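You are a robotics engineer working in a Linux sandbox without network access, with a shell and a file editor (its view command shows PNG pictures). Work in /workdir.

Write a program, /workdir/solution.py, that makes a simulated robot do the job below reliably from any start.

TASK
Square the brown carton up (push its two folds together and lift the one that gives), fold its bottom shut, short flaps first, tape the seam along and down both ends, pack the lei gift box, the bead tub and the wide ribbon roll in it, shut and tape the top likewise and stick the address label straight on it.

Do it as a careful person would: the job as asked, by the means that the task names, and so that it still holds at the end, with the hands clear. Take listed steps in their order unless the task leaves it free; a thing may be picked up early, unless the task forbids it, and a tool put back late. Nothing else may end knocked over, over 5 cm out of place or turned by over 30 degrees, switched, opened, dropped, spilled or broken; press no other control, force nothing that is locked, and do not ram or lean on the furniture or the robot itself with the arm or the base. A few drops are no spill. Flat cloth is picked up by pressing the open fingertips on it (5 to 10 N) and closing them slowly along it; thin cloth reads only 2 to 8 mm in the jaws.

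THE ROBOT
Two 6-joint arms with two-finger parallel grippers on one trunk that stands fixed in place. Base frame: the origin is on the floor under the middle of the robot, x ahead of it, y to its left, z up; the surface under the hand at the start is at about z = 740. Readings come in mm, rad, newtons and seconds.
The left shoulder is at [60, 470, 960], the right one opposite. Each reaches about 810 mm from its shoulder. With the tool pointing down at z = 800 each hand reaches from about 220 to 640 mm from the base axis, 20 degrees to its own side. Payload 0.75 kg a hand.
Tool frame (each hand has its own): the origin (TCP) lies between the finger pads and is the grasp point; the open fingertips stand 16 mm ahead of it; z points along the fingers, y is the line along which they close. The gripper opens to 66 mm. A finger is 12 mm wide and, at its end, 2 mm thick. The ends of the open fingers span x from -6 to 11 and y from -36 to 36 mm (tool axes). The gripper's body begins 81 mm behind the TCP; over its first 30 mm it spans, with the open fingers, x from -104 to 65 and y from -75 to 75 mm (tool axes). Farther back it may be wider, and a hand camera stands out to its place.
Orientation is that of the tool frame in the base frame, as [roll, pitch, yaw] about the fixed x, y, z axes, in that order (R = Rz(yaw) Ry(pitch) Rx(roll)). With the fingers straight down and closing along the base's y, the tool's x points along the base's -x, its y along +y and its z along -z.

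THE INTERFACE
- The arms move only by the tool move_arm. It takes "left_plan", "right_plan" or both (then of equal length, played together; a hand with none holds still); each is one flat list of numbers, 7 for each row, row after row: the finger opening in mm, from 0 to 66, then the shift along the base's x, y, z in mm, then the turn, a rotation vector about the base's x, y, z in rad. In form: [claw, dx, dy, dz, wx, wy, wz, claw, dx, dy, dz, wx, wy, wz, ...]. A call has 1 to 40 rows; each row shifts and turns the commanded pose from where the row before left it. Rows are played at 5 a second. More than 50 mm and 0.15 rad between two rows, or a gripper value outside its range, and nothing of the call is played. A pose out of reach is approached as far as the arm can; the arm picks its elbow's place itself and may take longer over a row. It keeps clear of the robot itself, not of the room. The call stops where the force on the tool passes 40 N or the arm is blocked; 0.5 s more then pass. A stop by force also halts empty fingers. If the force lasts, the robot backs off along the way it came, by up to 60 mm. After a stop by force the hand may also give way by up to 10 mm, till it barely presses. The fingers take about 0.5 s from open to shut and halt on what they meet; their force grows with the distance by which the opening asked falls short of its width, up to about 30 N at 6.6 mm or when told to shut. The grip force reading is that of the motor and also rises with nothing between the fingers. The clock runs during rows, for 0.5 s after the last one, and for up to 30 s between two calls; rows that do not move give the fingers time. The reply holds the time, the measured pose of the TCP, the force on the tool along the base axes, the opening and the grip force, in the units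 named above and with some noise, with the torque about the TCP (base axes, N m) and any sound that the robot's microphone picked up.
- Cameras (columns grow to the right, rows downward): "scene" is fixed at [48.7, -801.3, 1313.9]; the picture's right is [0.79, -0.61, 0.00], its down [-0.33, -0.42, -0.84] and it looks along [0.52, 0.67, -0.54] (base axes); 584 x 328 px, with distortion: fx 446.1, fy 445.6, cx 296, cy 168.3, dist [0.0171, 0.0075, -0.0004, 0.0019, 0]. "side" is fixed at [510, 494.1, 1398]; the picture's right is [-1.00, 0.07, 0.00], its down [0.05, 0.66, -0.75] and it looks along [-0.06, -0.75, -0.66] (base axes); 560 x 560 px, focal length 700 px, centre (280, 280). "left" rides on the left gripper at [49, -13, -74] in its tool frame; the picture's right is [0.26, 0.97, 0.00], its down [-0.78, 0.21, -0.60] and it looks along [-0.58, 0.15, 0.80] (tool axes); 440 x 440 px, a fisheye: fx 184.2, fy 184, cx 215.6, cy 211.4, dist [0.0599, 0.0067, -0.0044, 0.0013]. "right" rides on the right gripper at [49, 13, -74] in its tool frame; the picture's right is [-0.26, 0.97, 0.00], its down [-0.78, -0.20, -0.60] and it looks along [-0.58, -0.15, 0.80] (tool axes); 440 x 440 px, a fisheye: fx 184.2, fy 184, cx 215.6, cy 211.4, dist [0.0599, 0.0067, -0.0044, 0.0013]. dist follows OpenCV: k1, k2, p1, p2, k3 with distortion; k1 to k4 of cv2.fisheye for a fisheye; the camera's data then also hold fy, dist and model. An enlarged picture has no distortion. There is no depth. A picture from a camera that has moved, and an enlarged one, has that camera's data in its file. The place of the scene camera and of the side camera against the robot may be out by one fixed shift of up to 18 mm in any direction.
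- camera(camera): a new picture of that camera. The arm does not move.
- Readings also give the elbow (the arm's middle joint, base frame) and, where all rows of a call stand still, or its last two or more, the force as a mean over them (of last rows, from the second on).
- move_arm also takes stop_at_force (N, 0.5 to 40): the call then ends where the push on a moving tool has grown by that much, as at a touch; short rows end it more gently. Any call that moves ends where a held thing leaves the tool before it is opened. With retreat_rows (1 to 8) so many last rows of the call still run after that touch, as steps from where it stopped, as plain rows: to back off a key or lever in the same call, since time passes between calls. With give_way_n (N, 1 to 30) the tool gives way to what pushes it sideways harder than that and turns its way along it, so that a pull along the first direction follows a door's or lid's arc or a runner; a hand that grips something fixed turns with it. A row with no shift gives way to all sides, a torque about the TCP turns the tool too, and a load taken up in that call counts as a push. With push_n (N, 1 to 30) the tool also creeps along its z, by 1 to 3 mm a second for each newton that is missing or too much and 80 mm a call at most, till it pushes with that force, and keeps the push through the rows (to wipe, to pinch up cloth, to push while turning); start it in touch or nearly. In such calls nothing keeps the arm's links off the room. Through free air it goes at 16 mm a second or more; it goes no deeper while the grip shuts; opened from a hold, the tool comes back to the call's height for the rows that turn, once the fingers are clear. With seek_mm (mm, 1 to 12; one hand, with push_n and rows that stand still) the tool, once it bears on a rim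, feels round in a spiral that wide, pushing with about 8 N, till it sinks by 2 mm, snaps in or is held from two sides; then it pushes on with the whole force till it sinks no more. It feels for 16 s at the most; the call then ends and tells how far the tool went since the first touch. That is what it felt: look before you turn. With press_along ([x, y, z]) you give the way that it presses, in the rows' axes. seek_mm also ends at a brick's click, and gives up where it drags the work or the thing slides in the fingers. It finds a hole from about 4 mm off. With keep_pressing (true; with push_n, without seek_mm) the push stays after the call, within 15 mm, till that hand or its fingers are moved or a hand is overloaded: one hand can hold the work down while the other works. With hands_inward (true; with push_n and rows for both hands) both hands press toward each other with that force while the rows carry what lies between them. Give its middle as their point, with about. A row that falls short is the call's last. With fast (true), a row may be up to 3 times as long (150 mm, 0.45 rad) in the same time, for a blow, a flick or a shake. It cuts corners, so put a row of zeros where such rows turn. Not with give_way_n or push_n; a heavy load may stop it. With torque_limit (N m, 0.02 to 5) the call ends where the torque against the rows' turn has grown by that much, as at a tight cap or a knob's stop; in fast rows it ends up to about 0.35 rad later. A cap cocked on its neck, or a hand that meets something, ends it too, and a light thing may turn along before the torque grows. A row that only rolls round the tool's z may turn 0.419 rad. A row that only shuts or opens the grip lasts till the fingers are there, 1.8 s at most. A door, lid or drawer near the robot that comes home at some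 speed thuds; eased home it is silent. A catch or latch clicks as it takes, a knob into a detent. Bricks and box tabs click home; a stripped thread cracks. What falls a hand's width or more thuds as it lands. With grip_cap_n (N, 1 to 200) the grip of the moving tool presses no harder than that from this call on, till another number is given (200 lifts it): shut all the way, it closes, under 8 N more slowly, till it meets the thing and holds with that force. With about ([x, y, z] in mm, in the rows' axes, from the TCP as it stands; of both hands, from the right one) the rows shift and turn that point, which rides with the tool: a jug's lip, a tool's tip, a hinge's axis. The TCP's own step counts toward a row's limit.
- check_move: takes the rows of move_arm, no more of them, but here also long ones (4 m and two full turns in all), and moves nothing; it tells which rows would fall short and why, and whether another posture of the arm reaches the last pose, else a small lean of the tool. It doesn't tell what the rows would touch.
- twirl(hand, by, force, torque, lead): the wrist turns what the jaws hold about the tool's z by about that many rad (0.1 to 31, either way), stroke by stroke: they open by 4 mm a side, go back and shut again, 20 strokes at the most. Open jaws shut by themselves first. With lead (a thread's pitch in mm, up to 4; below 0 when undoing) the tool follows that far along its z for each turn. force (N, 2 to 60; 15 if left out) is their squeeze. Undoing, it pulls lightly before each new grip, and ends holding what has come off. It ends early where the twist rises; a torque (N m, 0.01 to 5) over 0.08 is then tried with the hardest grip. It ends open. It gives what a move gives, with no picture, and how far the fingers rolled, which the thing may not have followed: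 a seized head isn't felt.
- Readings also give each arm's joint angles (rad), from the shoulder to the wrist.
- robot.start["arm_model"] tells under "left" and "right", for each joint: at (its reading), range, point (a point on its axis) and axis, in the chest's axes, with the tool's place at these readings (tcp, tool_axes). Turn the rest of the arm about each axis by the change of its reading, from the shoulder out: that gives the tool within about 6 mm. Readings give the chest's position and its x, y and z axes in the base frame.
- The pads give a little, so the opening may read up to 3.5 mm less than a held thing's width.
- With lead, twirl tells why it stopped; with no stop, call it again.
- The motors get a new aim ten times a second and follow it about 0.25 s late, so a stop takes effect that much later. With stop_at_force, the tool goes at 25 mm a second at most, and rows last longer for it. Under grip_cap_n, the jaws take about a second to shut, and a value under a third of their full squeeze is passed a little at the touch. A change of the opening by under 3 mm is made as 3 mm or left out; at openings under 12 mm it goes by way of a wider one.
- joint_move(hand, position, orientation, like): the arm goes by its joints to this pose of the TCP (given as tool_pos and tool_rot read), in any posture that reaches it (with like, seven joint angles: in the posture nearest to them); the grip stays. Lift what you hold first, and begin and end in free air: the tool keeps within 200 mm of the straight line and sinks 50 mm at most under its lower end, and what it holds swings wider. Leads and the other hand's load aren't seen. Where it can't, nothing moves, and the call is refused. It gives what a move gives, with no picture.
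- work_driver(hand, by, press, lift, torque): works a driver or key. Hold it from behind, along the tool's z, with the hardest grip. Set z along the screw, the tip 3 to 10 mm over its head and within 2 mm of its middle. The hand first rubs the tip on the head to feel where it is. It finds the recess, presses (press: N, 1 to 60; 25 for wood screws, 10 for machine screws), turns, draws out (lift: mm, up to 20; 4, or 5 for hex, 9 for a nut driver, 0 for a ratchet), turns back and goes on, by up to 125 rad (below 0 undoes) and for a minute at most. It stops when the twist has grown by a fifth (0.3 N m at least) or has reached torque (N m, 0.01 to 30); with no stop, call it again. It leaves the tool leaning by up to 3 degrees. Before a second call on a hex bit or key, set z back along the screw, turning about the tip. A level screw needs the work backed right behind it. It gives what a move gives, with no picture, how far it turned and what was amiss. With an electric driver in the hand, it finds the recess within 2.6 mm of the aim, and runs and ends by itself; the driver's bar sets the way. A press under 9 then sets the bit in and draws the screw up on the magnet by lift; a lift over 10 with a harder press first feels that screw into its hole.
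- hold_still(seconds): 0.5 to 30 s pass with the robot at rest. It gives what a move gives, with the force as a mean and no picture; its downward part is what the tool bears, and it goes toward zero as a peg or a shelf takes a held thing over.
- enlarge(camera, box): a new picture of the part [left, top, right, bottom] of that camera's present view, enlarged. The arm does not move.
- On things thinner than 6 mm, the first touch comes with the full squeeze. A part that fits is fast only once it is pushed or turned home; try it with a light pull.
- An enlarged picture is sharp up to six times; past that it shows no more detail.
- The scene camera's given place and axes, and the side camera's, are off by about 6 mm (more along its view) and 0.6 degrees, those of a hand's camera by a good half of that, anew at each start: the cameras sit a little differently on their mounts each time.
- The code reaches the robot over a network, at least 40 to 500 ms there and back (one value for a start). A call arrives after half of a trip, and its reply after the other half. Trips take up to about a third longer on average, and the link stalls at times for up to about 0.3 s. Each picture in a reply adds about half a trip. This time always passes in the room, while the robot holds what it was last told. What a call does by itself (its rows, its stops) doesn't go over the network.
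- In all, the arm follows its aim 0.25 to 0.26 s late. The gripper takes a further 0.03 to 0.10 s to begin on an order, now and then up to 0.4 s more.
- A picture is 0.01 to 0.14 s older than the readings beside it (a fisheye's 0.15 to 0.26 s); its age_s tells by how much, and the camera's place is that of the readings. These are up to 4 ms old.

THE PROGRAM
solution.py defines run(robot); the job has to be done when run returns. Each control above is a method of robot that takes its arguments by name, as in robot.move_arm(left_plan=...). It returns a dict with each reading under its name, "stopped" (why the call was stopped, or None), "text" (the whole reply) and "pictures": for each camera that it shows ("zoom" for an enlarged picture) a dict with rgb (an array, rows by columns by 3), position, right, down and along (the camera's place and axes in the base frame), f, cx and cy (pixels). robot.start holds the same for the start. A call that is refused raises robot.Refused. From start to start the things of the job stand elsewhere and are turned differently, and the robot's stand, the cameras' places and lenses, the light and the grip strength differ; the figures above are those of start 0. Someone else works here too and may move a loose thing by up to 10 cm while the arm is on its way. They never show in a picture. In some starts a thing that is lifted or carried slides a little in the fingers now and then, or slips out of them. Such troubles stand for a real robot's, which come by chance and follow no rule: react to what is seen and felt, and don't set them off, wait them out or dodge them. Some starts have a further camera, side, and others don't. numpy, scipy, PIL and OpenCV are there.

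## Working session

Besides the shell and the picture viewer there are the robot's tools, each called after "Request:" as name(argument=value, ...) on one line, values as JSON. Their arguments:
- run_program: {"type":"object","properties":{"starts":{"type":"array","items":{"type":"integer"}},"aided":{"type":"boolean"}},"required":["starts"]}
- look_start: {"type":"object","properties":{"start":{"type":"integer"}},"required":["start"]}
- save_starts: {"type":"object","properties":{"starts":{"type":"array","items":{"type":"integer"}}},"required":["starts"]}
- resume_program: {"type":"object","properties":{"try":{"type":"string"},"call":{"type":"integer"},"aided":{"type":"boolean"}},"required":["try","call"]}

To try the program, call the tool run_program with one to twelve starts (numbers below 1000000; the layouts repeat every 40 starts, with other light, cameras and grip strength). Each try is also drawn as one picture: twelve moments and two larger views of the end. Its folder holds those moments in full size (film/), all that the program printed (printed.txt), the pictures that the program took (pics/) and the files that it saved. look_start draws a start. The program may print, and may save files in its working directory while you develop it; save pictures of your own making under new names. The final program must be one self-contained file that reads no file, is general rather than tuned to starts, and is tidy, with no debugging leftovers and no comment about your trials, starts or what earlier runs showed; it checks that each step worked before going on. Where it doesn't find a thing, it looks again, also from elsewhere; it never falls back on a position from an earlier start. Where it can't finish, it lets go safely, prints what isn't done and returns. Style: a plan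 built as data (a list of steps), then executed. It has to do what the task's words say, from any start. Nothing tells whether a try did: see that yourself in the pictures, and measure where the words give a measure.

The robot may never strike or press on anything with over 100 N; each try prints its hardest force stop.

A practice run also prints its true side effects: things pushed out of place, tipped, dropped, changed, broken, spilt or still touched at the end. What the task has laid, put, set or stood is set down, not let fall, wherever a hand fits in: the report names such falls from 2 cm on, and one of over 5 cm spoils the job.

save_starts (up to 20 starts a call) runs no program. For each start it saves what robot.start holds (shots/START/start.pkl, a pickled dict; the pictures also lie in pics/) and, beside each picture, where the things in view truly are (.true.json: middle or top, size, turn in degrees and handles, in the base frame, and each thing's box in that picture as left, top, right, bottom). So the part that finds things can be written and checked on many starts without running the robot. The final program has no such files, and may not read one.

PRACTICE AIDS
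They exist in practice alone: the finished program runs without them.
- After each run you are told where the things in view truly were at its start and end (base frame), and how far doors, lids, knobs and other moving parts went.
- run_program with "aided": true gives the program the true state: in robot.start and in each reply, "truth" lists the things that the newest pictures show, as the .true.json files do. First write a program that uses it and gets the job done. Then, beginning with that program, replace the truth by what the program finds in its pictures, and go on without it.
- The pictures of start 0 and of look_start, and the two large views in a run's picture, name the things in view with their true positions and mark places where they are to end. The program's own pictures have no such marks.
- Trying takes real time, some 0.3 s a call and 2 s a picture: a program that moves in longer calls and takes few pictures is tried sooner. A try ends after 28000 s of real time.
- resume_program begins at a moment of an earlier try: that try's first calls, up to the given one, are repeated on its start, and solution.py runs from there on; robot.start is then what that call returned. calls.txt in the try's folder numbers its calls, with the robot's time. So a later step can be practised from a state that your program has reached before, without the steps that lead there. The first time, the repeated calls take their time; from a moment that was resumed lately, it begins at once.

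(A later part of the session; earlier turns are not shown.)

```bash
cd /workdir && wc -l src/*.py && cat src/a_geom.py src/b_arm.py
```

```text
   112 src/a_geom.py
   296 src/b_arm.py
   306 src/c_room.py
    92 src/d_sight.py
   407 src/e_eyes.py
   986 src/f_job.py
    55 src/g_plan.py
  2254 total
import numpy as np
from scipy.spatial.transform import Rotation

# ---------------------------------------------------------------- geometry

UP = np.array([0.0, 0.0, 1.0])


def vec(*values):
    return np.array(values, float)


def length(v):
    return np.linalg.norm(v, axis=-1)


def unit(v):
    return np.asarray(v, float) / length(v)[..., None]


def points(x, y, z):
    return np.stack(np.broadcast_arrays(x, y, z), -1).astype(float)


def rot(rotvec):
    return Rotation.from_rotvec(rotvec).as_matrix()


def rotvec(matrix):
    return Rotation.from_matrix(matrix).as_rotvec()


def axis_turn(degrees, i, j):
    angle = np.radians(degrees)
    R = np.zeros(np.shape(angle) + (3, 3)) + np.eye(3)
    R[..., i, i] = R[..., j, j] = np.cos(angle)
    R[..., j, i], R[..., i, j] = np.sin(angle), -np.sin(angle)
    return R


def rot_x(degrees):
    return axis_turn(degrees, 1, 2)


def rot_y(degrees):
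    return axis_turn(degrees, 2, 0)


def rot_z(degrees):
    return axis_turn(degrees, 0, 1)


def lean(heading, tilt, roll=0):
    """Tool axes for fingers that lean from straight down toward a heading (degrees)."""
    return rot_z(heading) @ rot_y(180 - tilt) @ rot_z(roll)


def aimed(along, closing):
    """Tool axes for fingers that point along one direction and close about along another."""
    z = unit(along)
    x = unit(np.cross(closing, z))
    return np.stack(np.broadcast_arrays(x, np.cross(z, x), z), -1)


def bearing(v):
    return np.degrees(np.arctan2(v[..., 1], v[..., 0]))


def wrap(degrees, period=360):
    return (degrees + period / 2) % period - period / 2


def grid(*ranges):
    """All combinations of the values, as one row for each range."""
    return np.array(np.meshgrid(*ranges, indexing="ij"), float).reshape(len(ranges), -1)


class Frame:
    """A rigid pose, or an array of them; calling it maps its own coordinates into the outer frame."""

    def __init__(self, p=(0, 0, 0), R=np.eye(3)):
        self.p, self.R = np.array(p, float), np.array(R, float)

    def __call__(self, *point):
        return self.p + self.way(*point)

    def way(self, *direction):
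        direction = np.asarray(direction[0], float) if len(direction) == 1 else points(*direction)
        return direction @ self.R.T if self.R.ndim == 2 else (self.R @ direction[..., None])[..., 0]

    def __matmul__(self, other):
        return Frame(self(other.p), self.R @ other.R)

    def inverse(self):
        back = Frame(R=np.swapaxes(self.R, -1, -2))
        return Frame(-back.way(self.p), back.R)

    def shifted(self, shift):
        return Frame(self.p + shift, self.R)

    def toward(self, other, part):
        turn = rot(part * rotvec(other.R @ self.R.T))
        return Frame(self.p + part * (other.p - self.p), turn @ self.R)

    @property
    def yaw(self):
        return bearing(self.R[..., 0])


def placed(own_point, at, R):
    """The pose with these axes that has its own point at a place."""
    return Frame(at - Frame(R=R).way(own_point), R)
from a_geom import *
import re
from dataclasses import dataclass, field, replace

# ---------------------------------------------------------------- the arms

HANDS = ("left", "right")
OTHER = dict(zip(HANDS, HANDS[::-1]))
SHOULDER = {"left": vec(60, 470, 960), "right": vec(60, -470, 960)}
UPPER_ARM, FOREARM, HAND, CRANK = 305.85, 300.0, 199.7, 0.196
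JOINT_RANGE = np.array([[-3.054, 3.054], [-1.815, 1.2217], [0.035, 3.107],
                        [-3.054, 3.054], [-1.8326, 2.199], [-3.054, 3.054]])
JOINT_SIGNS = {"left": vec(-1, 1, 1, -1, 1, -1), "right": np.ones(6)}
STIFFNESS = vec(65, 265, 227, 78, 90, 10.4) * 1e3   # N mm per rad
SAG = vec(0, 1.87, 2, 12, 10, 0) * 1e-6            # rad per N mm of the arm's own weight
FRICTION = vec(1, 3, 5.6, 4.6, 5, 4) * 1e-3         # rad that a moving joint trails by
LOAD_FRICTION = vec(0, 1.45, 0, 0, 0, 0) * 1e-6     # more of it, per N mm of weight


HOOK = [lambda *a: None]   # note(
def note(*a): return HOOK[0](*a)


class Trouble(Exception):
    """A step did not come out as it should."""


def chain(hand, q):
    """The tool's pose, and each joint's place and axis."""
    d = np.moveaxis(np.degrees(q), -1, 0)
    waist = rot_z(d[0])
    elbow = SHOULDER[hand] + (waist @ rot_y(d[1] + np.degrees(CRANK)))[..., 2] * UPPER_ARM
    forearm = waist @ rot_y(d[1] + d[2]) @ rot_z(d[3])
    wrist = elbow + forearm[..., 2] * FOREARM
    R = forearm @ rot_y(d[4]) @ rot_z(d[5])
    places = np.broadcast_arrays(SHOULDER[hand], SHOULDER[hand], elbow, wrist, wrist, wrist)
    axes = np.broadcast_arrays(UP, waist[..., 1], waist[..., 1], forearm[..., 2], forearm[..., 1], R[..., 2])
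    return Frame(wrist + R[..., 2] * HAND, R), np.array(places), np.array(axes)


def posture(hand, pose, flip=1):
    """The joint angles that give a tool pose, with the wrist bent one way or the other, and the reach left."""
    w = pose(0, 0, -HAND) - SHOULDER[hand]
    spare = UPPER_ARM + FOREARM - length(w)
    d = np.clip(length(w), 10, UPPER_ARM + FOREARM - 0.01)
    rise = np.arccos((UPPER_ARM ** 2 + d * d - FOREARM ** 2) / (2 * UPPER_ARM * d))
    bend = np.arccos((d * d - UPPER_ARM ** 2 - FOREARM ** 2) / (2 * UPPER_ARM * FOREARM))
    q = [np.radians(bearing(w)), np.arctan2(length(w[..., :2]), w[..., 2]) - rise - CRANK, bend + CRANK]
    M = rot_y(-np.degrees(q[1] + q[2])) @ rot_z(-np.degrees(q[0])) @ pose.R
    q += [np.arctan2(flip * M[..., 1, 2], flip * M[..., 0, 2]), flip * np.arccos(np.clip(M[..., 2, 2], -1, 1)),
          np.arctan2(flip * M[..., 2, 1], -flip * M[..., 2, 0])]
    return np.stack(q, -1), spare


def torques(places, axes, point, force, joints=6):
    """Joint torques (N mm) of a force at a point that the first so many joints carry."""
    torque = np.einsum("i...j,i...j->...i", axes, np.cross(point - places, force))
    torque[..., joints:] = 0
    return torque


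def own_weight(tool, places, axes):
    shoulder, _, elbow, wrist = places[:4]
    return (torques(places, axes, 0.3 * shoulder + 0.7 * elbow, -7.85 * UP, 2)
            + torques(places, axes, 0.4 * elbow + 0.6 * wrist, -7.26 * UP, 3)
            + torques(places, axes, tool(-10, 0, -120), -9.32 * UP))


def shortfall(remark):
    found = re.search(r"short by ([\d.]+) mm and ([\d.]+) rad", remark)
    return float(found[1]) + HAND * float(found[2]) if found else 0


@dataclass
class Aim:
    """Where a tool is to be, how far open, and with what force it is to push there."""
    pose: Frame = None
    grip: float = None
    push: np.ndarray = field(default_factory=lambda: np.zeros(3))
    carton: object = None   # the carton as it will be by then, where the move changes it
    flip: int = 1           # the way that the wrist is bent
    q: np.ndarray = None    # the joint angles, where the arm is to go there by its joints


class Arm:
    """Turns aims into rows, making up for the soft joints' sag and friction."""

    camera_error = Frame()                  # how its camera sits, against how it is said to
    contact = vec(0, 0, 12)                 # where in the tool frame its pushes act
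    load, load_at = 0.0, vec(0, 0, 0)       # the weight that it carries, and where
    cargo, holds = np.zeros((0, 4)), 0.0    # that thing as balls in the tool frame, and its width

    def __init__(self, hand, reading):
        self.hand = hand
        self.offset = np.zeros(6)   # true joint angles less their readings
        self.read(reading)
        self.restart(self.width, sagging=0.6)

    def empty(self):
        self.contact, self.load, self.cargo, self.holds = Arm.contact, Arm.load, Arm.cargo, Arm.holds

    def has_lost_it(self):
        return self.width < self.holds - 8

    def read(self, reading):
        get = lambda name: reading[f"{self.hand}_{name}"]
        self.reading = Frame(get("tool_pos"), Rotation.from_euler("xyz", get("tool_rot")).as_matrix())
        self.force = np.array(reading.get(f"{self.hand}_mean force") or get("force"), float)
        self.width = get("width")
        self.joints = np.delete(get("joint angles"), 2) * JOINT_SIGNS[self.hand]

    @property
    def pose(self):
        """Where the tool truly is."""
        true, read = (chain(self.hand, q)[0] for q in (self.joints + self.offset, self.joints))
        return true @ read.inverse() @ self.reading

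    def restart(self, grip, sagging=0.0):
        """Take the measured pose as the commanded one, as the robot does after a stop."""
        self.q = self.loaded = self.joints + self.offset
        self.aim = Aim(self.pose, min(grip, 66), flip=np.sign(self.q[4]))
        sag = sagging * SAG * own_weight(*chain(self.hand, self.q))
        self.command = chain(self.hand, self.joints - sag)[0] if sagging else self.reading
        self.slack = np.zeros(6)
        self.trim = np.zeros(6)

    def rebase(self):
        """Go on from where the tool is, with the command as it is."""
        command = self.command
        self.restart(self.aim.grip)
        self.command = command

    def pushing(self, q, push):
        """The joint angles that are commanded to push with a force in a posture."""
        tool, places, axes = chain(self.hand, q)
        return q + torques(places, axes, tool(self.contact), push) / STIFFNESS

    def order(self, aim):
        """The opening and the pose to command for an aim."""
        self.q, spare = posture(self.hand, aim.pose, aim.flip) if aim.q is None else (aim.q, 0)
        self.aim = replace(aim, flip=np.sign(self.q[4]), q=None)
        if spare < 0:
            raise Trouble(f"a place is out of the {self.hand} arm's reach")
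        tool, places, axes = chain(self.hand, self.q)
        weight = own_weight(tool, places, axes)
        load = torques(places, axes, tool(self.load_at), self.load * UP)
        loaded = self.pushing(self.q, aim.push) + self.trim + load / STIFFNESS
        self.slack = np.clip(self.slack + (loaded - self.loaded) / 0.004, -1, 1)
        self.loaded = loaded
        friction = FRICTION + LOAD_FRICTION * np.abs(weight)
        self.motors = loaded - self.offset - SAG * weight + 0.9 * friction * self.slack
        return 0 if self.holds else aim.grip, chain(self.hand, self.motors)[0]

    def rows(self, orders):
        rows, self.sent = [], [self.command]
        for grip, pose in orders:
            shift, turn = pose.p - self.command.p, rotvec(pose.R @ self.command.R.T)
            shift *= min(1, 49.5 / (length(shift) + 1e-9))
            turn *= min(1, 0.149 / (length(turn) + 1e-9))
            self.command = Frame(self.command.p + shift, rot(turn) @ self.command.R)
            self.sent.append(self.command)
            rows += [float(v) for v in (grip, *shift, *turn)]
        return rows

    def cut_short(self, row, missing):
        """Account for a call that ended so far (mm, with turns taken at the hand's length) before the end of a row."""
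        before, after = self.sent[row - 1:row + 1]
        whole = length(after.p - before.p) + HAND * length(rotvec(after.R @ before.R.T))
        self.command = after.toward(before, min(missing / (whole + 1e-6), 1))


class Arms:
    """Both arms, moved together through lists of aims."""

    def __init__(self, robot):
        self.robot = robot
        self.arm = {hand: Arm(hand, robot.start) for hand in HANDS}

    def __getitem__(self, hand):
        return self.arm[hand]

    def read(self, reply):
        for arm in self.arm.values():
            arm.read(reply)
        return reply

    def move(self, speed=150, turn=35, wait=0, **paths):
        """Play left= and right= aims leg by leg, at so many mm and degrees a second."""
        paths = {h: list(p) if isinstance(p, list) else [p] for h, p in paths.items() if p}
        rows = {hand: [] for hand in paths}
        for leg in range(max(map(len, paths.values()))):
            legs, count = {}, 1
            for hand, path in paths.items():
                old = self[hand].aim
                new = path[leg] if leg < len(path) else old
                new = Aim(new) if isinstance(new, Frame) else new
                new = replace(new, pose=new.pose or old.pose, grip=old.grip if new.grip is None else new.grip)
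                angle = np.degrees(length(rotvec(new.pose.R @ old.pose.R.T)))
                seconds = max(length(new.pose.p - old.pose.p) / speed, angle / turn, length(new.push - old.push) / 20)
                legs[hand], count = (old, self[hand].q, new), max(count, int(np.ceil(5 * seconds - 0.05)))
            for hand, (old, q, new) in legs.items():
                for part in np.arange(1, count + 1) / count:
                    rows[hand].append(self[hand].order(Aim(
                        old.pose.toward(new.pose, part), new.grip, old.push + part * (new.push - old.push),
                        flip=old.flip, q=None if new.q is None else q + part * (new.q - q))))
        for hand in rows:
            rows[hand] += rows[hand][-1:] * wait
        self.play(rows)

    def play(self, orders, **options):
        """Send orders as rows. They go on where a row has fallen only a little short."""
        while any(orders.values()):
            plans = {f"{hand}_plan": self[hand].rows(some[:40]) for hand, some in orders.items()}
            reply = self.read(self.robot.move_arm(**options, **plans))
            done, short = 40, {key.split()[0]: reply[key] for key in reply if "out of reach" in key}
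            if reply["stopped"]:
                done = self.after_stop(reply["stopped"], orders)
            elif short:
                done = int(re.search(r"\d+", str(short))[0])
                missing = {hand: shortfall(short.get(hand, "")) for hand in orders}
                note("short", str(short)[:150])
                for hand in orders:
                    self[hand].cut_short(done, missing[hand])
                if not 0 < max(missing.values()) < 35:
                    raise Trouble(f"a move ended early: {short}")
            orders = {hand: some[done:] for hand, some in orders.items()}

    def after_stop(self, why, orders):
        """The row to go on from, where a hand has only brushed past something or still has what it held."""
        for hand, arm in self.arm.items():
            arm.command = arm.reading
            if hand not in orders:
                self.robot.move_arm(**{f"{hand}_plan": arm.rows([arm.order(arm.aim)] * 2)})
        left = re.search(r"row (\d+) \((\w+) hand\): the held thing left", why)
        if left and not self[left[2]].has_lost_it():
            return min(int(left[1]), max(map(len, orders.values())) - 1)
        for hand, some in orders.items():
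            self[hand].restart(some[0][0])
        raise Trouble("a move ended early: " + why)

    def swing(self, hand, aims):
        """Go a short way by the joints, as rows hardly can where the wrist is straight."""
        arm, before = self[hand], dict(vars(self[hand]))
        arm.command = arm.order(aims[-1])[1]
        try:
            reply = self.robot.joint_move(hand=hand, position=arm.command.p.tolist(),
                                          orientation=Rotation.from_matrix(arm.command.R).as_euler("xyz").tolist(),
                                          like=np.insert(arm.motors * JOINT_SIGNS[hand], 2, 0).tolist())
        except self.robot.Refused:
            note("refused", hand)
            vars(arm).update(before)
            return self.move(**{hand: aims}, speed=120, turn=20)
        if self.read(reply)["stopped"]:
            arm.restart(arm.aim.grip)
            raise Trouble("a move ended early: " + reply["stopped"])

    def check_place(self, hand):
        """A tool that stands well off its aim in free air is sent there once more."""
        arm = self[hand]
        if np.abs(arm.joints + arm.offset - arm.q).max() > 0.3:
            arm.rebase()
            raise Trouble(f"the {hand} arm has not come to its place")
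        if length(arm.pose.p - arm.aim.pose.p) > 28:
            note("astray", hand, arm.pose.p - arm.aim.pose.p)
            self.swing(hand, [arm.aim])

    def withdraw(self, hand):
        """Ease a hand's push, open it unless it carries something, and draw it back and up within the arm's reach."""
        arm = self[hand]
        arm.rebase()
        here = Aim(arm.pose, 0 if arm.width < 1.2 else min(arm.width + 25, 66))
        away = here.pose.shifted(30 * UP - here.pose.way(0, 0, 55))
        inward = unit(SHOULDER[hand] - away(0, 0, -HAND)) * max(40 - posture(hand, away)[1], 0)
        q = posture(hand, away.shifted(inward), arm.aim.flip)[0].clip(*(JOINT_RANGE + (0.1, -0.1)).T + arm.offset)
        self.move(**{hand: [here, here, Aim(chain(hand, q)[0], q=q)]}, speed=60)
        self.swing(hand, [arm.aim])

    def rest(self, seconds):
        self.read(self.robot.hold_still(seconds=seconds))

    def squeeze(self, hand, force=200):
        """Shut the fingers with no more than this force."""
        arm = self[hand]
        self.play({hand: [arm.order(replace(arm.aim, grip=0))] * 6}, grip_cap_n=force)
        return arm.width

    def settle(self, *hands, within=1.5, tries=2):
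        """Trim the commands until the free-standing tools read as aimed."""
        for _ in range(tries):
            off = [h for h in hands if np.linalg.norm(self[h].pose.p - self[h].aim.pose.p) > within]
            if not off:
                return
            for hand in off:
                arm = self[hand]
                arm.trim += 0.8 * np.clip(arm.q - posture(hand, arm.pose, arm.aim.flip)[0], -0.03, 0.03)
            self.move(**{hand: self[hand].aim for hand in off})
```

```bash
cd /workdir && cat src/c_room.py src/d_sight.py
```

```text
from b_arm import *
from contextlib import contextmanager, suppress
from functools import cache
from scipy.spatial.distance import cdist

# ---------------------------------------------------------------- keeping clear

# The hand as balls (x, y, z, radius) in the tool frame; a finger's y counts from its tip's inner face.
FINGER_BALLS = np.array([(x, y, z, r) for xs, y, z, r in [
    ((-1.5, 5.5), 1.2, 14.5, 1.5), ((-3, 6), 2.7, 8, 2.3), ((-5, 6), 4.5, 0, 3), ((-7, 6), 7.3, -10, 5),
    ((-8, 6), 10, -20, 7), ((-12, 12), 13, -35, 8.5), ((-17, 17), 16, -50, 10), ((-17, 17), 17, -68, 10)]
    for x in xs])
BODY_BALLS = np.array(
    [(x, y, -90, 12) for x in (-9, 9) for y in (-66, -46, 46, 66)]
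    + [(x, y, -90, 12) for x in (-17, 17) for y in (-24, 0, 24)]
    + [(x, y, -117, 18) for x in (-28, -6) for y in (-12, 12)]
    + [(x, y, z, 13) for x in (-107, -76) for y in (-13, 13) for z in (-103, -126)]
    + [(50, 0, -85, 22), (-52, 0, -135, 15), (0, 0, -150, 30), (0, 0, -175, 30), (0, 0, -200, 32)], float)


def arm_balls(hand, q, width, cargo=np.zeros((0, 4)), grown=True):
    """The whole arm as balls, each grown by the room that it is to keep: none at the fingertips."""
    tool, (shoulder, _, elbow, wrist, _, _), _ = chain(hand, q)
    fingers = FINGER_BALLS + (0, width / 2, 0, 0)
    balls = np.vstack([fingers, fingers * (1, -1, 1, 1), BODY_BALLS])
    balls[:, 3] += grown * np.minimum(0.11 * (16 - balls[:, 2]) - 4, 12)
    balls = np.vstack([balls, cargo])
    links = np.concatenate([np.linspace(wrist, elbow, 9)[1:], np.linspace(elbow, shoulder, 8)[1:4]])
    centres = np.concatenate([tool.p[..., None, :] + balls[:, :3] @ np.swapaxes(tool.R, -1, -2),
                              np.moveaxis(links, 0, -2)], -2)
    radii = np.r_[balls[:, 3], np.full(len(links), 46)]
    return np.concatenate([centres, np.broadcast_to(radii[:, None], centres[..., :1].shape)], -1)


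@dataclass
class Block:
    """A box or an upright drum: the pose of its middle, and its size."""
    pose: Frame
    size: tuple
    round: bool = False

    def corners(self):
        return self.pose(grid((-1, 1), (-1, 1), (-1, 1)).T * self.size / 2)

    def distance(self, at):
        own = (at - self.pose.p) @ self.pose.R
        x, y, z = np.moveaxis(np.abs(own) - np.asarray(self.size) / 2, -1, 0)
        if self.round:
            x, y = length(own[..., :2]) - self.size[0] / 2, -np.inf
        outside = np.sqrt(np.maximum(x, 0) ** 2 + np.maximum(y, 0) ** 2 + np.maximum(z, 0) ** 2)
        return outside + np.minimum(np.maximum(np.maximum(x, y), z), 0)


def distances(balls, blocks, others=None):
    """How far each ball is from the nearest block or other ball."""
    flat = balls.reshape(-1, 4)
    nearest = np.min([block.distance(flat[:, :3]) for block in blocks], 0, initial=np.inf)
    if others is not None:
        nearest = np.minimum(nearest, (cdist(flat[:, :3], others[:, :3]) - others[:, 3]).min(1) + 6)
    return (nearest - flat[:, 3]).reshape(balls.shape[:-1])


TABLE_Z = 740.0
PLATFORM = [Block(Frame((0, 0, 735)), (360, 1400, 200))] + [
    Block(Frame((60, y, 880)), (200, 180, 170)) for y in (470, -470)]

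# ---------------------------------------------------------------- the carton

CARD, FLAP, SHUT = 3.2, 76.0, (90,) * 4
END, SIDE, TOP = 113.2, 78.2, 52.5            # the shut carton's outer faces, from its middle
WALLS = [(220.0, 101.0), (150.0, 94.0)] * 2   # length and height, in turn round the carton


@dataclass
class Carton:
    """The carton about its middle: x along the long walls, z along the folds between the walls."""
    pose: Frame
    angle: float = 90.0              # between the first wall and the second
    upper: tuple = (0, 0, 0, 0)      # how far each flap at the +z end is folded in
    lower: tuple = (0, 0, 0, 0)

    def wall(self, i):
        """The middle of a wall, with x along it and y into the carton."""
        turn = rot_z(180 * (i // 2) + self.angle * (i % 2))
        across = rot_z(180 * ((i + 1) // 2) + self.angle * ((i + 1) % 2))[:, 0] * WALLS[i - 1][0] / 2
        return self.pose @ Frame(-across - turn[:, 1] * CARD / 2, turn)

    def flap(self, i, angle=None, end=1):
        """The middle of a flap's crease, with z toward its free edge and y out of its inner face."""
        if angle is None:
            angle = (self.upper if end > 0 else self.lower)[i]
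        return self.wall(i) @ Frame((0, 0, end * WALLS[i][1] / 2), rot_y(90 - 90 * end) @ rot_x(-angle))

    def blocks(self):
        blocks = [Block(self.wall(i), (length, CARD, height)) for i, (length, height) in enumerate(WALLS)]
        for end in (1, -1):
            blocks += [Block(self.flap(i, end=end) @ Frame((0, 0, FLAP / 2)), (length - 6, CARD, FLAP))
                       for i, (length, _) in enumerate(WALLS)]
        return blocks

    def opened(self, angle):
        """The same carton opened to another angle, with its first wall where it is."""
        other = replace(self, angle=angle)
        return replace(other, pose=other.pose.shifted(self.wall(0).p - other.wall(0).p))

    def set_down(self, pose, height=0):
        """The same carton in another pose, raised or sunk till it stands so high above the table."""
        lowest = min(block.corners()[:, 2].min() for block in replace(self, pose=pose).blocks())
        return replace(self, pose=pose.shifted((TABLE_Z + height - lowest) * UP))

    def renamed(self):
        """The same carton, with its axes turned so that its ends change names."""
        swap = lambda flaps: tuple(flaps[i] for i in (2, 1, 0, 3))
        return Carton(self.pose @ Frame(R=rot_x(180)), 180 - self.angle, swap(self.lower), swap(self.upper))


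# ---------------------------------------------------------------- the tape gun
# Its axes, as it lies: x from the handle to the nose, y the way that the tape trails, z up.

GUN_GRIP, GUN_ROLL, ROLLER = vec(-43, -17, -4), vec(35.5, 8.5, -1), vec(141.5, -50.5, -1)
ROLLER_RADIUS, GUN_WEIGHT, HANDLE_WIDTH = 12.0, 3.0, 21.8
GUN_HELD = placed(GUN_GRIP, vec(8, 0, 2), rot_y(-49) @ np.diag([1, -1, -1]))   # about how it hangs in the tool frame
GUN_BALLS = np.array([(x, -17, 0, 22) for x in (-140, -115, -90, -65)]
                     + [(*(GUN_ROLL + rot_z(a)[:, 0] * 28), 34) for a in range(0, 360, 60)]
                     + [(x, y, -26, 12) for x in (-30, 0, 30, 60) for y in (-20, 15)]
                     + [(x, y - x / 2, -26, 12) for x in (80, 100, 120) for y in (14, 32)]
                     + [(*(ROLLER + (0, 0, z)), 5) for z in (-26, 22)])


# ---------------------------------------------------------------- choosing postures and ways

PARKED = {"left": Aim(Frame((370, 330, 1000), lean(-20, 0)), 66), "right": Aim(Frame((370, -470, 1000), lean(20, 0)), 66)}


class Room:
    """What stands round the arms, and the choice of postures and ways that keep clear of it."""

    ENOUGH = vec(25, 12, 12, 12)   # spare reach (mm), wrist bend and joint travel (degrees), room (mm)
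    SAFE, BARE = vec(-3, -5, -3, -5), vec(-7, -7, -6.5, -8)   # the least of these to plan on, and to make do with
    least = BARE
    strain, limit = 0, np.inf      # how awkward a plan is so far, and from where on it is given up

    def __init__(self, arms):
        self.arms = arms
        self.things = {"robot": PLATFORM, "table": [Block(Frame((600, 0, TABLE_Z - 20)), (800, 2000, 40))]}
        self.carton = None

    def blocks(self, carton=None, without=()):
        carton = carton or self.carton
        things = dict(self.things, carton=carton.blocks() if carton else [])
        return [block for name, blocks in things.items() if name not in without for block in blocks]

    def balls(self, hand, aim=None):
        arm = self.arms[hand]
        aim = aim or arm.aim
        return arm_balls(hand, posture(hand, aim.pose, aim.flip)[0], max(aim.grip, arm.holds), arm.cargo)

    def strains(self, margins):
        return (np.maximum(1 - margins / self.ENOUGH, 0) ** 2).sum(-1) + 99 * (margins < self.least).any(-1)

    def allow(self, room, what):
        self.bear(self.strains(vec(99, 99, 99, room)), what)

    def bear(self, strain, what):
        self.strain += strain
        if strain >= 99 or self.strain >= self.limit:
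            raise Trouble(f"the {what} has no room")

    @contextmanager
    def trying(self):
        """Try a part of a plan that has alternatives."""
        before = self.strain
        try:
            yield
        except Trouble:
            self.strain = before

    def choose(self, hand, path, options, cost=0, beside=None, without=(), flips=(1, -1), tips=-9):
        """Of the lists of aims path(*option), one for each column of options, the easiest to follow.

        With beside, the other hand follows those aims meanwhile; if it is empty, that hand is left out.
        The fingertips may touch things, unless tips gives the room for them to keep.
        """
        arm, other = self.arms[hand], OTHER[hand]
        flip = np.repeat(flips, options.shape[1])
        cost = np.tile(np.broadcast_to(cost - np.min(cost), options.shape[1]), len(flips)) + 0.03 * (flip != arm.aim.flip)
        options, count = np.tile(options, len(flips)), len(flip)
        aims = path(*options)
        beside = [self.arms[other].aim] if beside is None else beside
        solved = [posture(hand, aim.pose.shifted(np.zeros((count, 3))), flip) for aim in aims]
        q, reach = np.array([q for q, _ in solved]), np.min([spare for _, spare in solved], 0) - 8
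        low, high = JOINT_RANGE.T + arm.offset
        travel = np.degrees(np.minimum(q - low, high - q).min((0, 2))) - 7
        travel -= 99 * (np.abs(np.diff(q, axis=0)).max((0, 2), initial=0) > 2)
        margins = np.column_stack([reach, np.degrees(abs(q[..., 4]).min(0)) - 17, travel, np.full(count, 99)])

        @cache
        def around(i):
            """What is in the way of an aim, and the other arm as commanded, which the robot itself keeps clear of."""
            blocks = self.blocks(aims[i].carton, without)
            if not beside:
                return blocks, None, None
            aim = beside[min(i, len(beside) - 1)]
            commanded = self.arms[other].pushing(posture(other, aim.pose, aim.flip)[0], aim.push)
            return blocks, self.balls(other, aim), arm_balls(other, commanded, aim.grip)

        unseen, strains = np.ones(count, bool), lambda: self.strains(margins) + cost
        spare = min(99, self.limit - self.strain)
        while unseen[best := strains().argmin()] and strains()[best] < (worst := strains()[~unseen].min(initial=spare)):
            some = np.flatnonzero(unseen)[np.argsort(strains()[unseen], kind="stable")[:64]]
            unseen[some] = False
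            for i in np.arange(-1, len(aims) - 1) % len(aims):
                some = some[strains()[some] < worst]
                if len(some):
                    balls = arm_balls(hand, q[i, some], max(aims[i].grip, arm.holds), arm.cargo)
                    balls[..., 3] = np.maximum(balls[..., 3], tips)
                    room = distances(balls, *around(i)[:2])
                    room = np.where((balls[..., 3] < 6) & (room > 0), 99, room).min(1)
                    if beside and np.any(aims[i].push):
                        balls = arm_balls(hand, arm.pushing(q[i, some], aims[i].push), aims[i].grip)
                        room = np.minimum(room, distances(balls, [], around(i)[2]).min(1) - 6)
                    margins[some, 3] = np.minimum(margins[some, 3], room)
        self.margins, self.chosen = margins[best], options[:, best]
        self.bear(strains()[best], f"{hand} arm")
        return [replace(aim, flip=flip[best]) for aim in path(*self.chosen)]

    def best_spot(self, plan, spots, cost, patience=45):
        """Of the columns of spots, one where plan(*spot) is easy for its cost: sought at random, and round the best."""
        scaled = spots.T / (np.ptp(spots, axis=1) + 1)
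        untried = list(np.argsort(cost.argsort().argsort() * np.random.default_rng(0).random(len(cost)) ** 2))
        best, idle = None, 0
        while untried and (best is None or idle < patience):
            i = untried.pop(0 if best is None or idle % 3 else length(scaled[untried] - scaled[best]).argmin())
            self.strain, self.least, idle = 0, self.SAFE, idle + (cost[i] < self.limit)
            with suppress(Trouble):
                self.bear(cost[i], "carton")
                plan(*spots[:, i])
                best, idle, self.limit = i, 0, self.strain - 0.02
        self.limit, self.least = np.inf, self.BARE
        if best is None:
            raise Trouble("there is no free place on the table")
        return spots[:, best]

    def way(self, hand, aim, others):
        """Postures that lead to an aim through free air: straight, or else up, round and down again."""
        arm, blocks, random = self.arms[hand], self.blocks(), np.random.default_rng(0)
        start, end = arm.q, posture(hand, aim.pose, aim.flip)[0]

        def room(q, wide=0):
            balls = arm_balls(hand, q, max(aim.grip, arm.holds), arm.cargo)
            balls[..., 3] = np.maximum(balls[..., 3], 10) + wide * (abs(q[..., 4:5]) < 0.25)
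            return balls[..., :3], distances(balls, blocks, others)

        def clear(q, slope):
            """Parts that begin or end close to something have to draw away from it steadily."""
            places, left = room(q, 200 * slope)
            needed = [there - 2 + slope * length(places - place) for place, there in ends]
            return np.all(left >= np.minimum(10 if slope else 0, np.minimum(*needed)))

        def detour(spread):
            slants = random.normal(0, random.choice((0.25, 2 * spread)), (2, 3))
            rises = random.uniform(-50, 220, (2, 1)).clip(0, 700 * spread) * unit(UP + slants)
            up, down = (posture(hand, at.pose.shifted(rise), at.flip)[0] for at, rise in zip((arm.aim, aim), rises))
            between = up + random.random() * (down - up) + spread * random.normal((0, -0.7, 0, 0, 0, 0))
            low = np.min([np.maximum(JOINT_RANGE[:, 0] + 0.15, (-2, -2, 0.5, -3, -3, -3)), start, end], 0)
            high = np.max([JOINT_RANGE[:, 1] - 0.15, start, end], 0)
            corners = np.clip([start, up, between, down, end], low, high)
            return corners, np.r_[0, np.cumsum(np.abs(np.diff(corners, axis=0) * (2, 2, 2, 1, 1, 1)).max(1) + 1e-6)]

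        ends = room(start), room(end)
        for slope, spread in grid((0.15, 0.03, 0), (0, 0.1, 0.2, 0.2, 0.3, 0.3, 0.4, 0.4, 0.6, 0.6, 0.9)).T:
            for corners, along in sorted((detour(spread) for _ in range(40 if spread else 1)), key=lambda d: d[1][-1]):
                at = lambda parts: np.column_stack([np.interp(parts * along[-1], along, c) for c in corners.T])
                if all(clear(at(np.linspace(0, 1, n)[1:-1]), slope) for n in (10, int(along[-1] / 0.035) + 3)):
                    steps = np.r_[0.3, 0.7, np.ones(int(along[-1] / 0.11)), 0.7, 0.3]
                    return at(np.cumsum(steps) / steps.sum())
        raise Trouble(f"the {hand} arm finds no free way")

    def travel(self, **aims):
        """Bring the hands to their aims, together where their ways lie apart."""
        ways, sweeps = {}, {}
        free = lambda hand: distances(self.balls(hand, aims[hand]), [], self.balls(OTHER[hand])).min()
        order = sorted(aims, key=free, reverse=True)
        if len(order) == 2 and free(order[0]) < 15:
            self.travel(**{order[1]: PARKED[order[1]]})
        for hand in order:
            arm, other = self.arms[hand], OTHER[hand]
            qs = self.way(hand, aims[hand], self.balls(other, aims[other] if other in ways else None))
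            ways[hand] = [Aim(chain(hand, q)[0], aims[hand].grip, q=q) for q in qs]
            sweeps[hand] = arm_balls(hand, np.vstack([arm.q, qs[::-2]]), 66, arm.cargo).reshape(-1, 4)
        straight = {hand: [i for i, aim in enumerate(way) if abs(aim.q[4]) < 0.22] for hand, way in ways.items()}
        apart = len(ways) < 2 or distances(sweeps["left"], [], sweeps["right"]).min() > 5
        if ways and apart and not any(straight.values()):
            self.arms.move(**ways, speed=240, turn=42)
            ways = {}
        for hand, way in ways.items():
            done = 0
            for i in straight[hand] + [len(way)]:
                if i > done and i - 1 not in straight[hand]:
                    self.arms.move(**{hand: way[done:i]}, speed=240, turn=42)
                    done = i
                if i < len(way) and (i + 1 not in straight[hand] or i % 6 == 0):
                    self.arms.swing(hand, way[min(done, i):i + 2])
                    done = i + 2
        for hand in aims:
            self.arms.check_place(hand)
from c_room import *
import cv2

# ---------------------------------------------------------------- the hand cameras


class View:
    """A hand camera's picture, with the posture that it was taken in."""

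    def __init__(self, picture, arm):
        self.rgb, self.hand, self.joints = picture["rgb"], arm.hand, arm.joints
        self.focal, self.centre = vec(picture["f"], picture["fy"]), vec(picture["cx"], picture["cy"])
        self.lens = np.r_[picture["dist"][::-1], 1]
        axes = Rotation.from_matrix(np.column_stack([picture[name] for name in ("right", "down", "along")]))
        self.mount = chain(arm.hand, arm.joints)[0].inverse() @ Frame(picture["position"], axes.as_matrix())
        self.place(arm)

    def place(self, arm):
        self.pose = chain(arm.hand, self.joints + arm.offset)[0] @ self.mount @ arm.camera_error

    def pixels(self, at):
        own = (at - self.pose.p) @ self.pose.R
        off = length(own[..., :2]) + 1e-9
        angle = np.minimum(np.arctan2(off, own[..., 2]), 2)
        return self.centre + self.focal * own[..., :2] * (angle * np.polyval(self.lens, angle ** 2) / off)[..., None]

    def rays(self, pixels):
        """The directions of pixels, in the camera's axes."""
        flat = (pixels - self.centre) / self.focal
        angle = off = length(flat)[..., None] + 1e-9
        for _ in range(10):
            angle = off / np.polyval(self.lens, angle ** 2)
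        return np.concatenate([flat * np.sin(angle) / off, np.cos(angle)], -1)

    def sample(self, image, at):
        return cv2.remap(image, np.float32(self.pixels(at)), None, cv2.INTER_LINEAR)


def past_the_hand(views, hand):
    """The pixels of a camera that its own open hand does not hide."""
    brightest = np.percentile([view.rgb[..., 1] for view in views if view.hand == hand], 85, axis=0)
    return cv2.erode(np.uint8(brightest > 0.55 * np.percentile(brightest, 90)), np.ones((9, 9)))


def matched_rays(views):
    """For every detail that two views share: the views' numbers, and its direction in each."""
    sift, features, matches = cv2.SIFT_create(700, contrastThreshold=0.015, enable_precise_upscale=True), [], []
    clear = {hand: past_the_hand(views, hand) for hand in HANDS}
    for i, view in enumerate(views):
        keys, looks = sift.detectAndCompute(cv2.cvtColor(view.rgb, cv2.COLOR_RGB2GRAY), clear[view.hand])
        if len(keys) < 8:
            continue
        rays, looks = view.rays(np.array([key.pt for key in keys])), np.sqrt(looks / looks.sum(1, keepdims=True))
        for j, other_rays, other_looks in features:
            unlike = 1 - looks @ other_looks.T
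            nearest, (first, second) = unlike.argmin(1), np.partition(unlike, 1)[:, :2].T
            sure = (first < 0.64 * second) & (unlike.argmin(0)[nearest] == np.arange(len(nearest)))
            if sure.sum() >= 8:
                matches.append((np.full(sure.sum(), i), np.full(sure.sum(), j), rays[sure], other_rays[nearest[sure]]))
        features.append((i, rays, looks))
    if len(matches) < len(views):
        raise Trouble("the cameras show too few details")
    return [np.concatenate(column) for column in zip(*matches)]


def calibrate(arms, views):
    """Find the joints' offsets and the cameras' seats with which the rays to shared details meet."""
    first, second, first_rays, second_rays = matched_rays(views)
    likely = np.r_[np.full(6, 0.05), 3, 3, 7, np.full(3, 0.006)]
    numbers = {hand: [i for i, view in enumerate(views) if view.hand == hand] for hand in HANDS}
    joints, mounts = np.array([view.joints for view in views]), [view.mount for view in views]

    def misses(guess):
        cameras = Frame([mount.p for mount in mounts], [mount.R for mount in mounts])
        for (hand, own), errors in zip(numbers.items(), guess.reshape(2, -1) * likely):
            arms[hand].offset, arms[hand].camera_error = errors[:6], Frame(errors[6:9], rot(errors[9:]))
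            true = (chain(hand, joints[own] + errors[:6])[0] @ Frame(cameras.p[own], cameras.R[own])
                    @ arms[hand].camera_error)
            cameras.p[own], cameras.R[own] = true.p, true.R
        a, b = Frame(R=cameras.R[first]).way(first_rays), Frame(R=cameras.R[second]).way(second_rays)
        between = unit(cameras.p[second] - cameras.p[first] + 1e-6)
        planes = np.cross(between, a), np.cross(between, b)
        return (planes[0] * b).sum(1) / (length(np.hstack(planes)) + 1e-6)

    guess, pair = np.zeros(24), first * len(views) + second
    for scale in np.r_[np.geomspace(0.05, 0.002, 14), 0.002, 0.002]:
        miss = misses(guess)
        slopes = np.array([(misses(guess + 0.01 * step) - miss) / 0.01 for step in np.eye(24)])
        weight = 1 / (1 + (miss / scale) ** 2) ** 2
        weight *= (np.bincount(pair, weight) / np.maximum(np.bincount(pair), 12))[pair] / scale ** 2
        guess -= np.linalg.solve((slopes * weight) @ slopes.T + np.eye(24), slopes @ (weight * miss) + guess)
    return np.sum(np.abs(misses(guess)) < 0.002)
```

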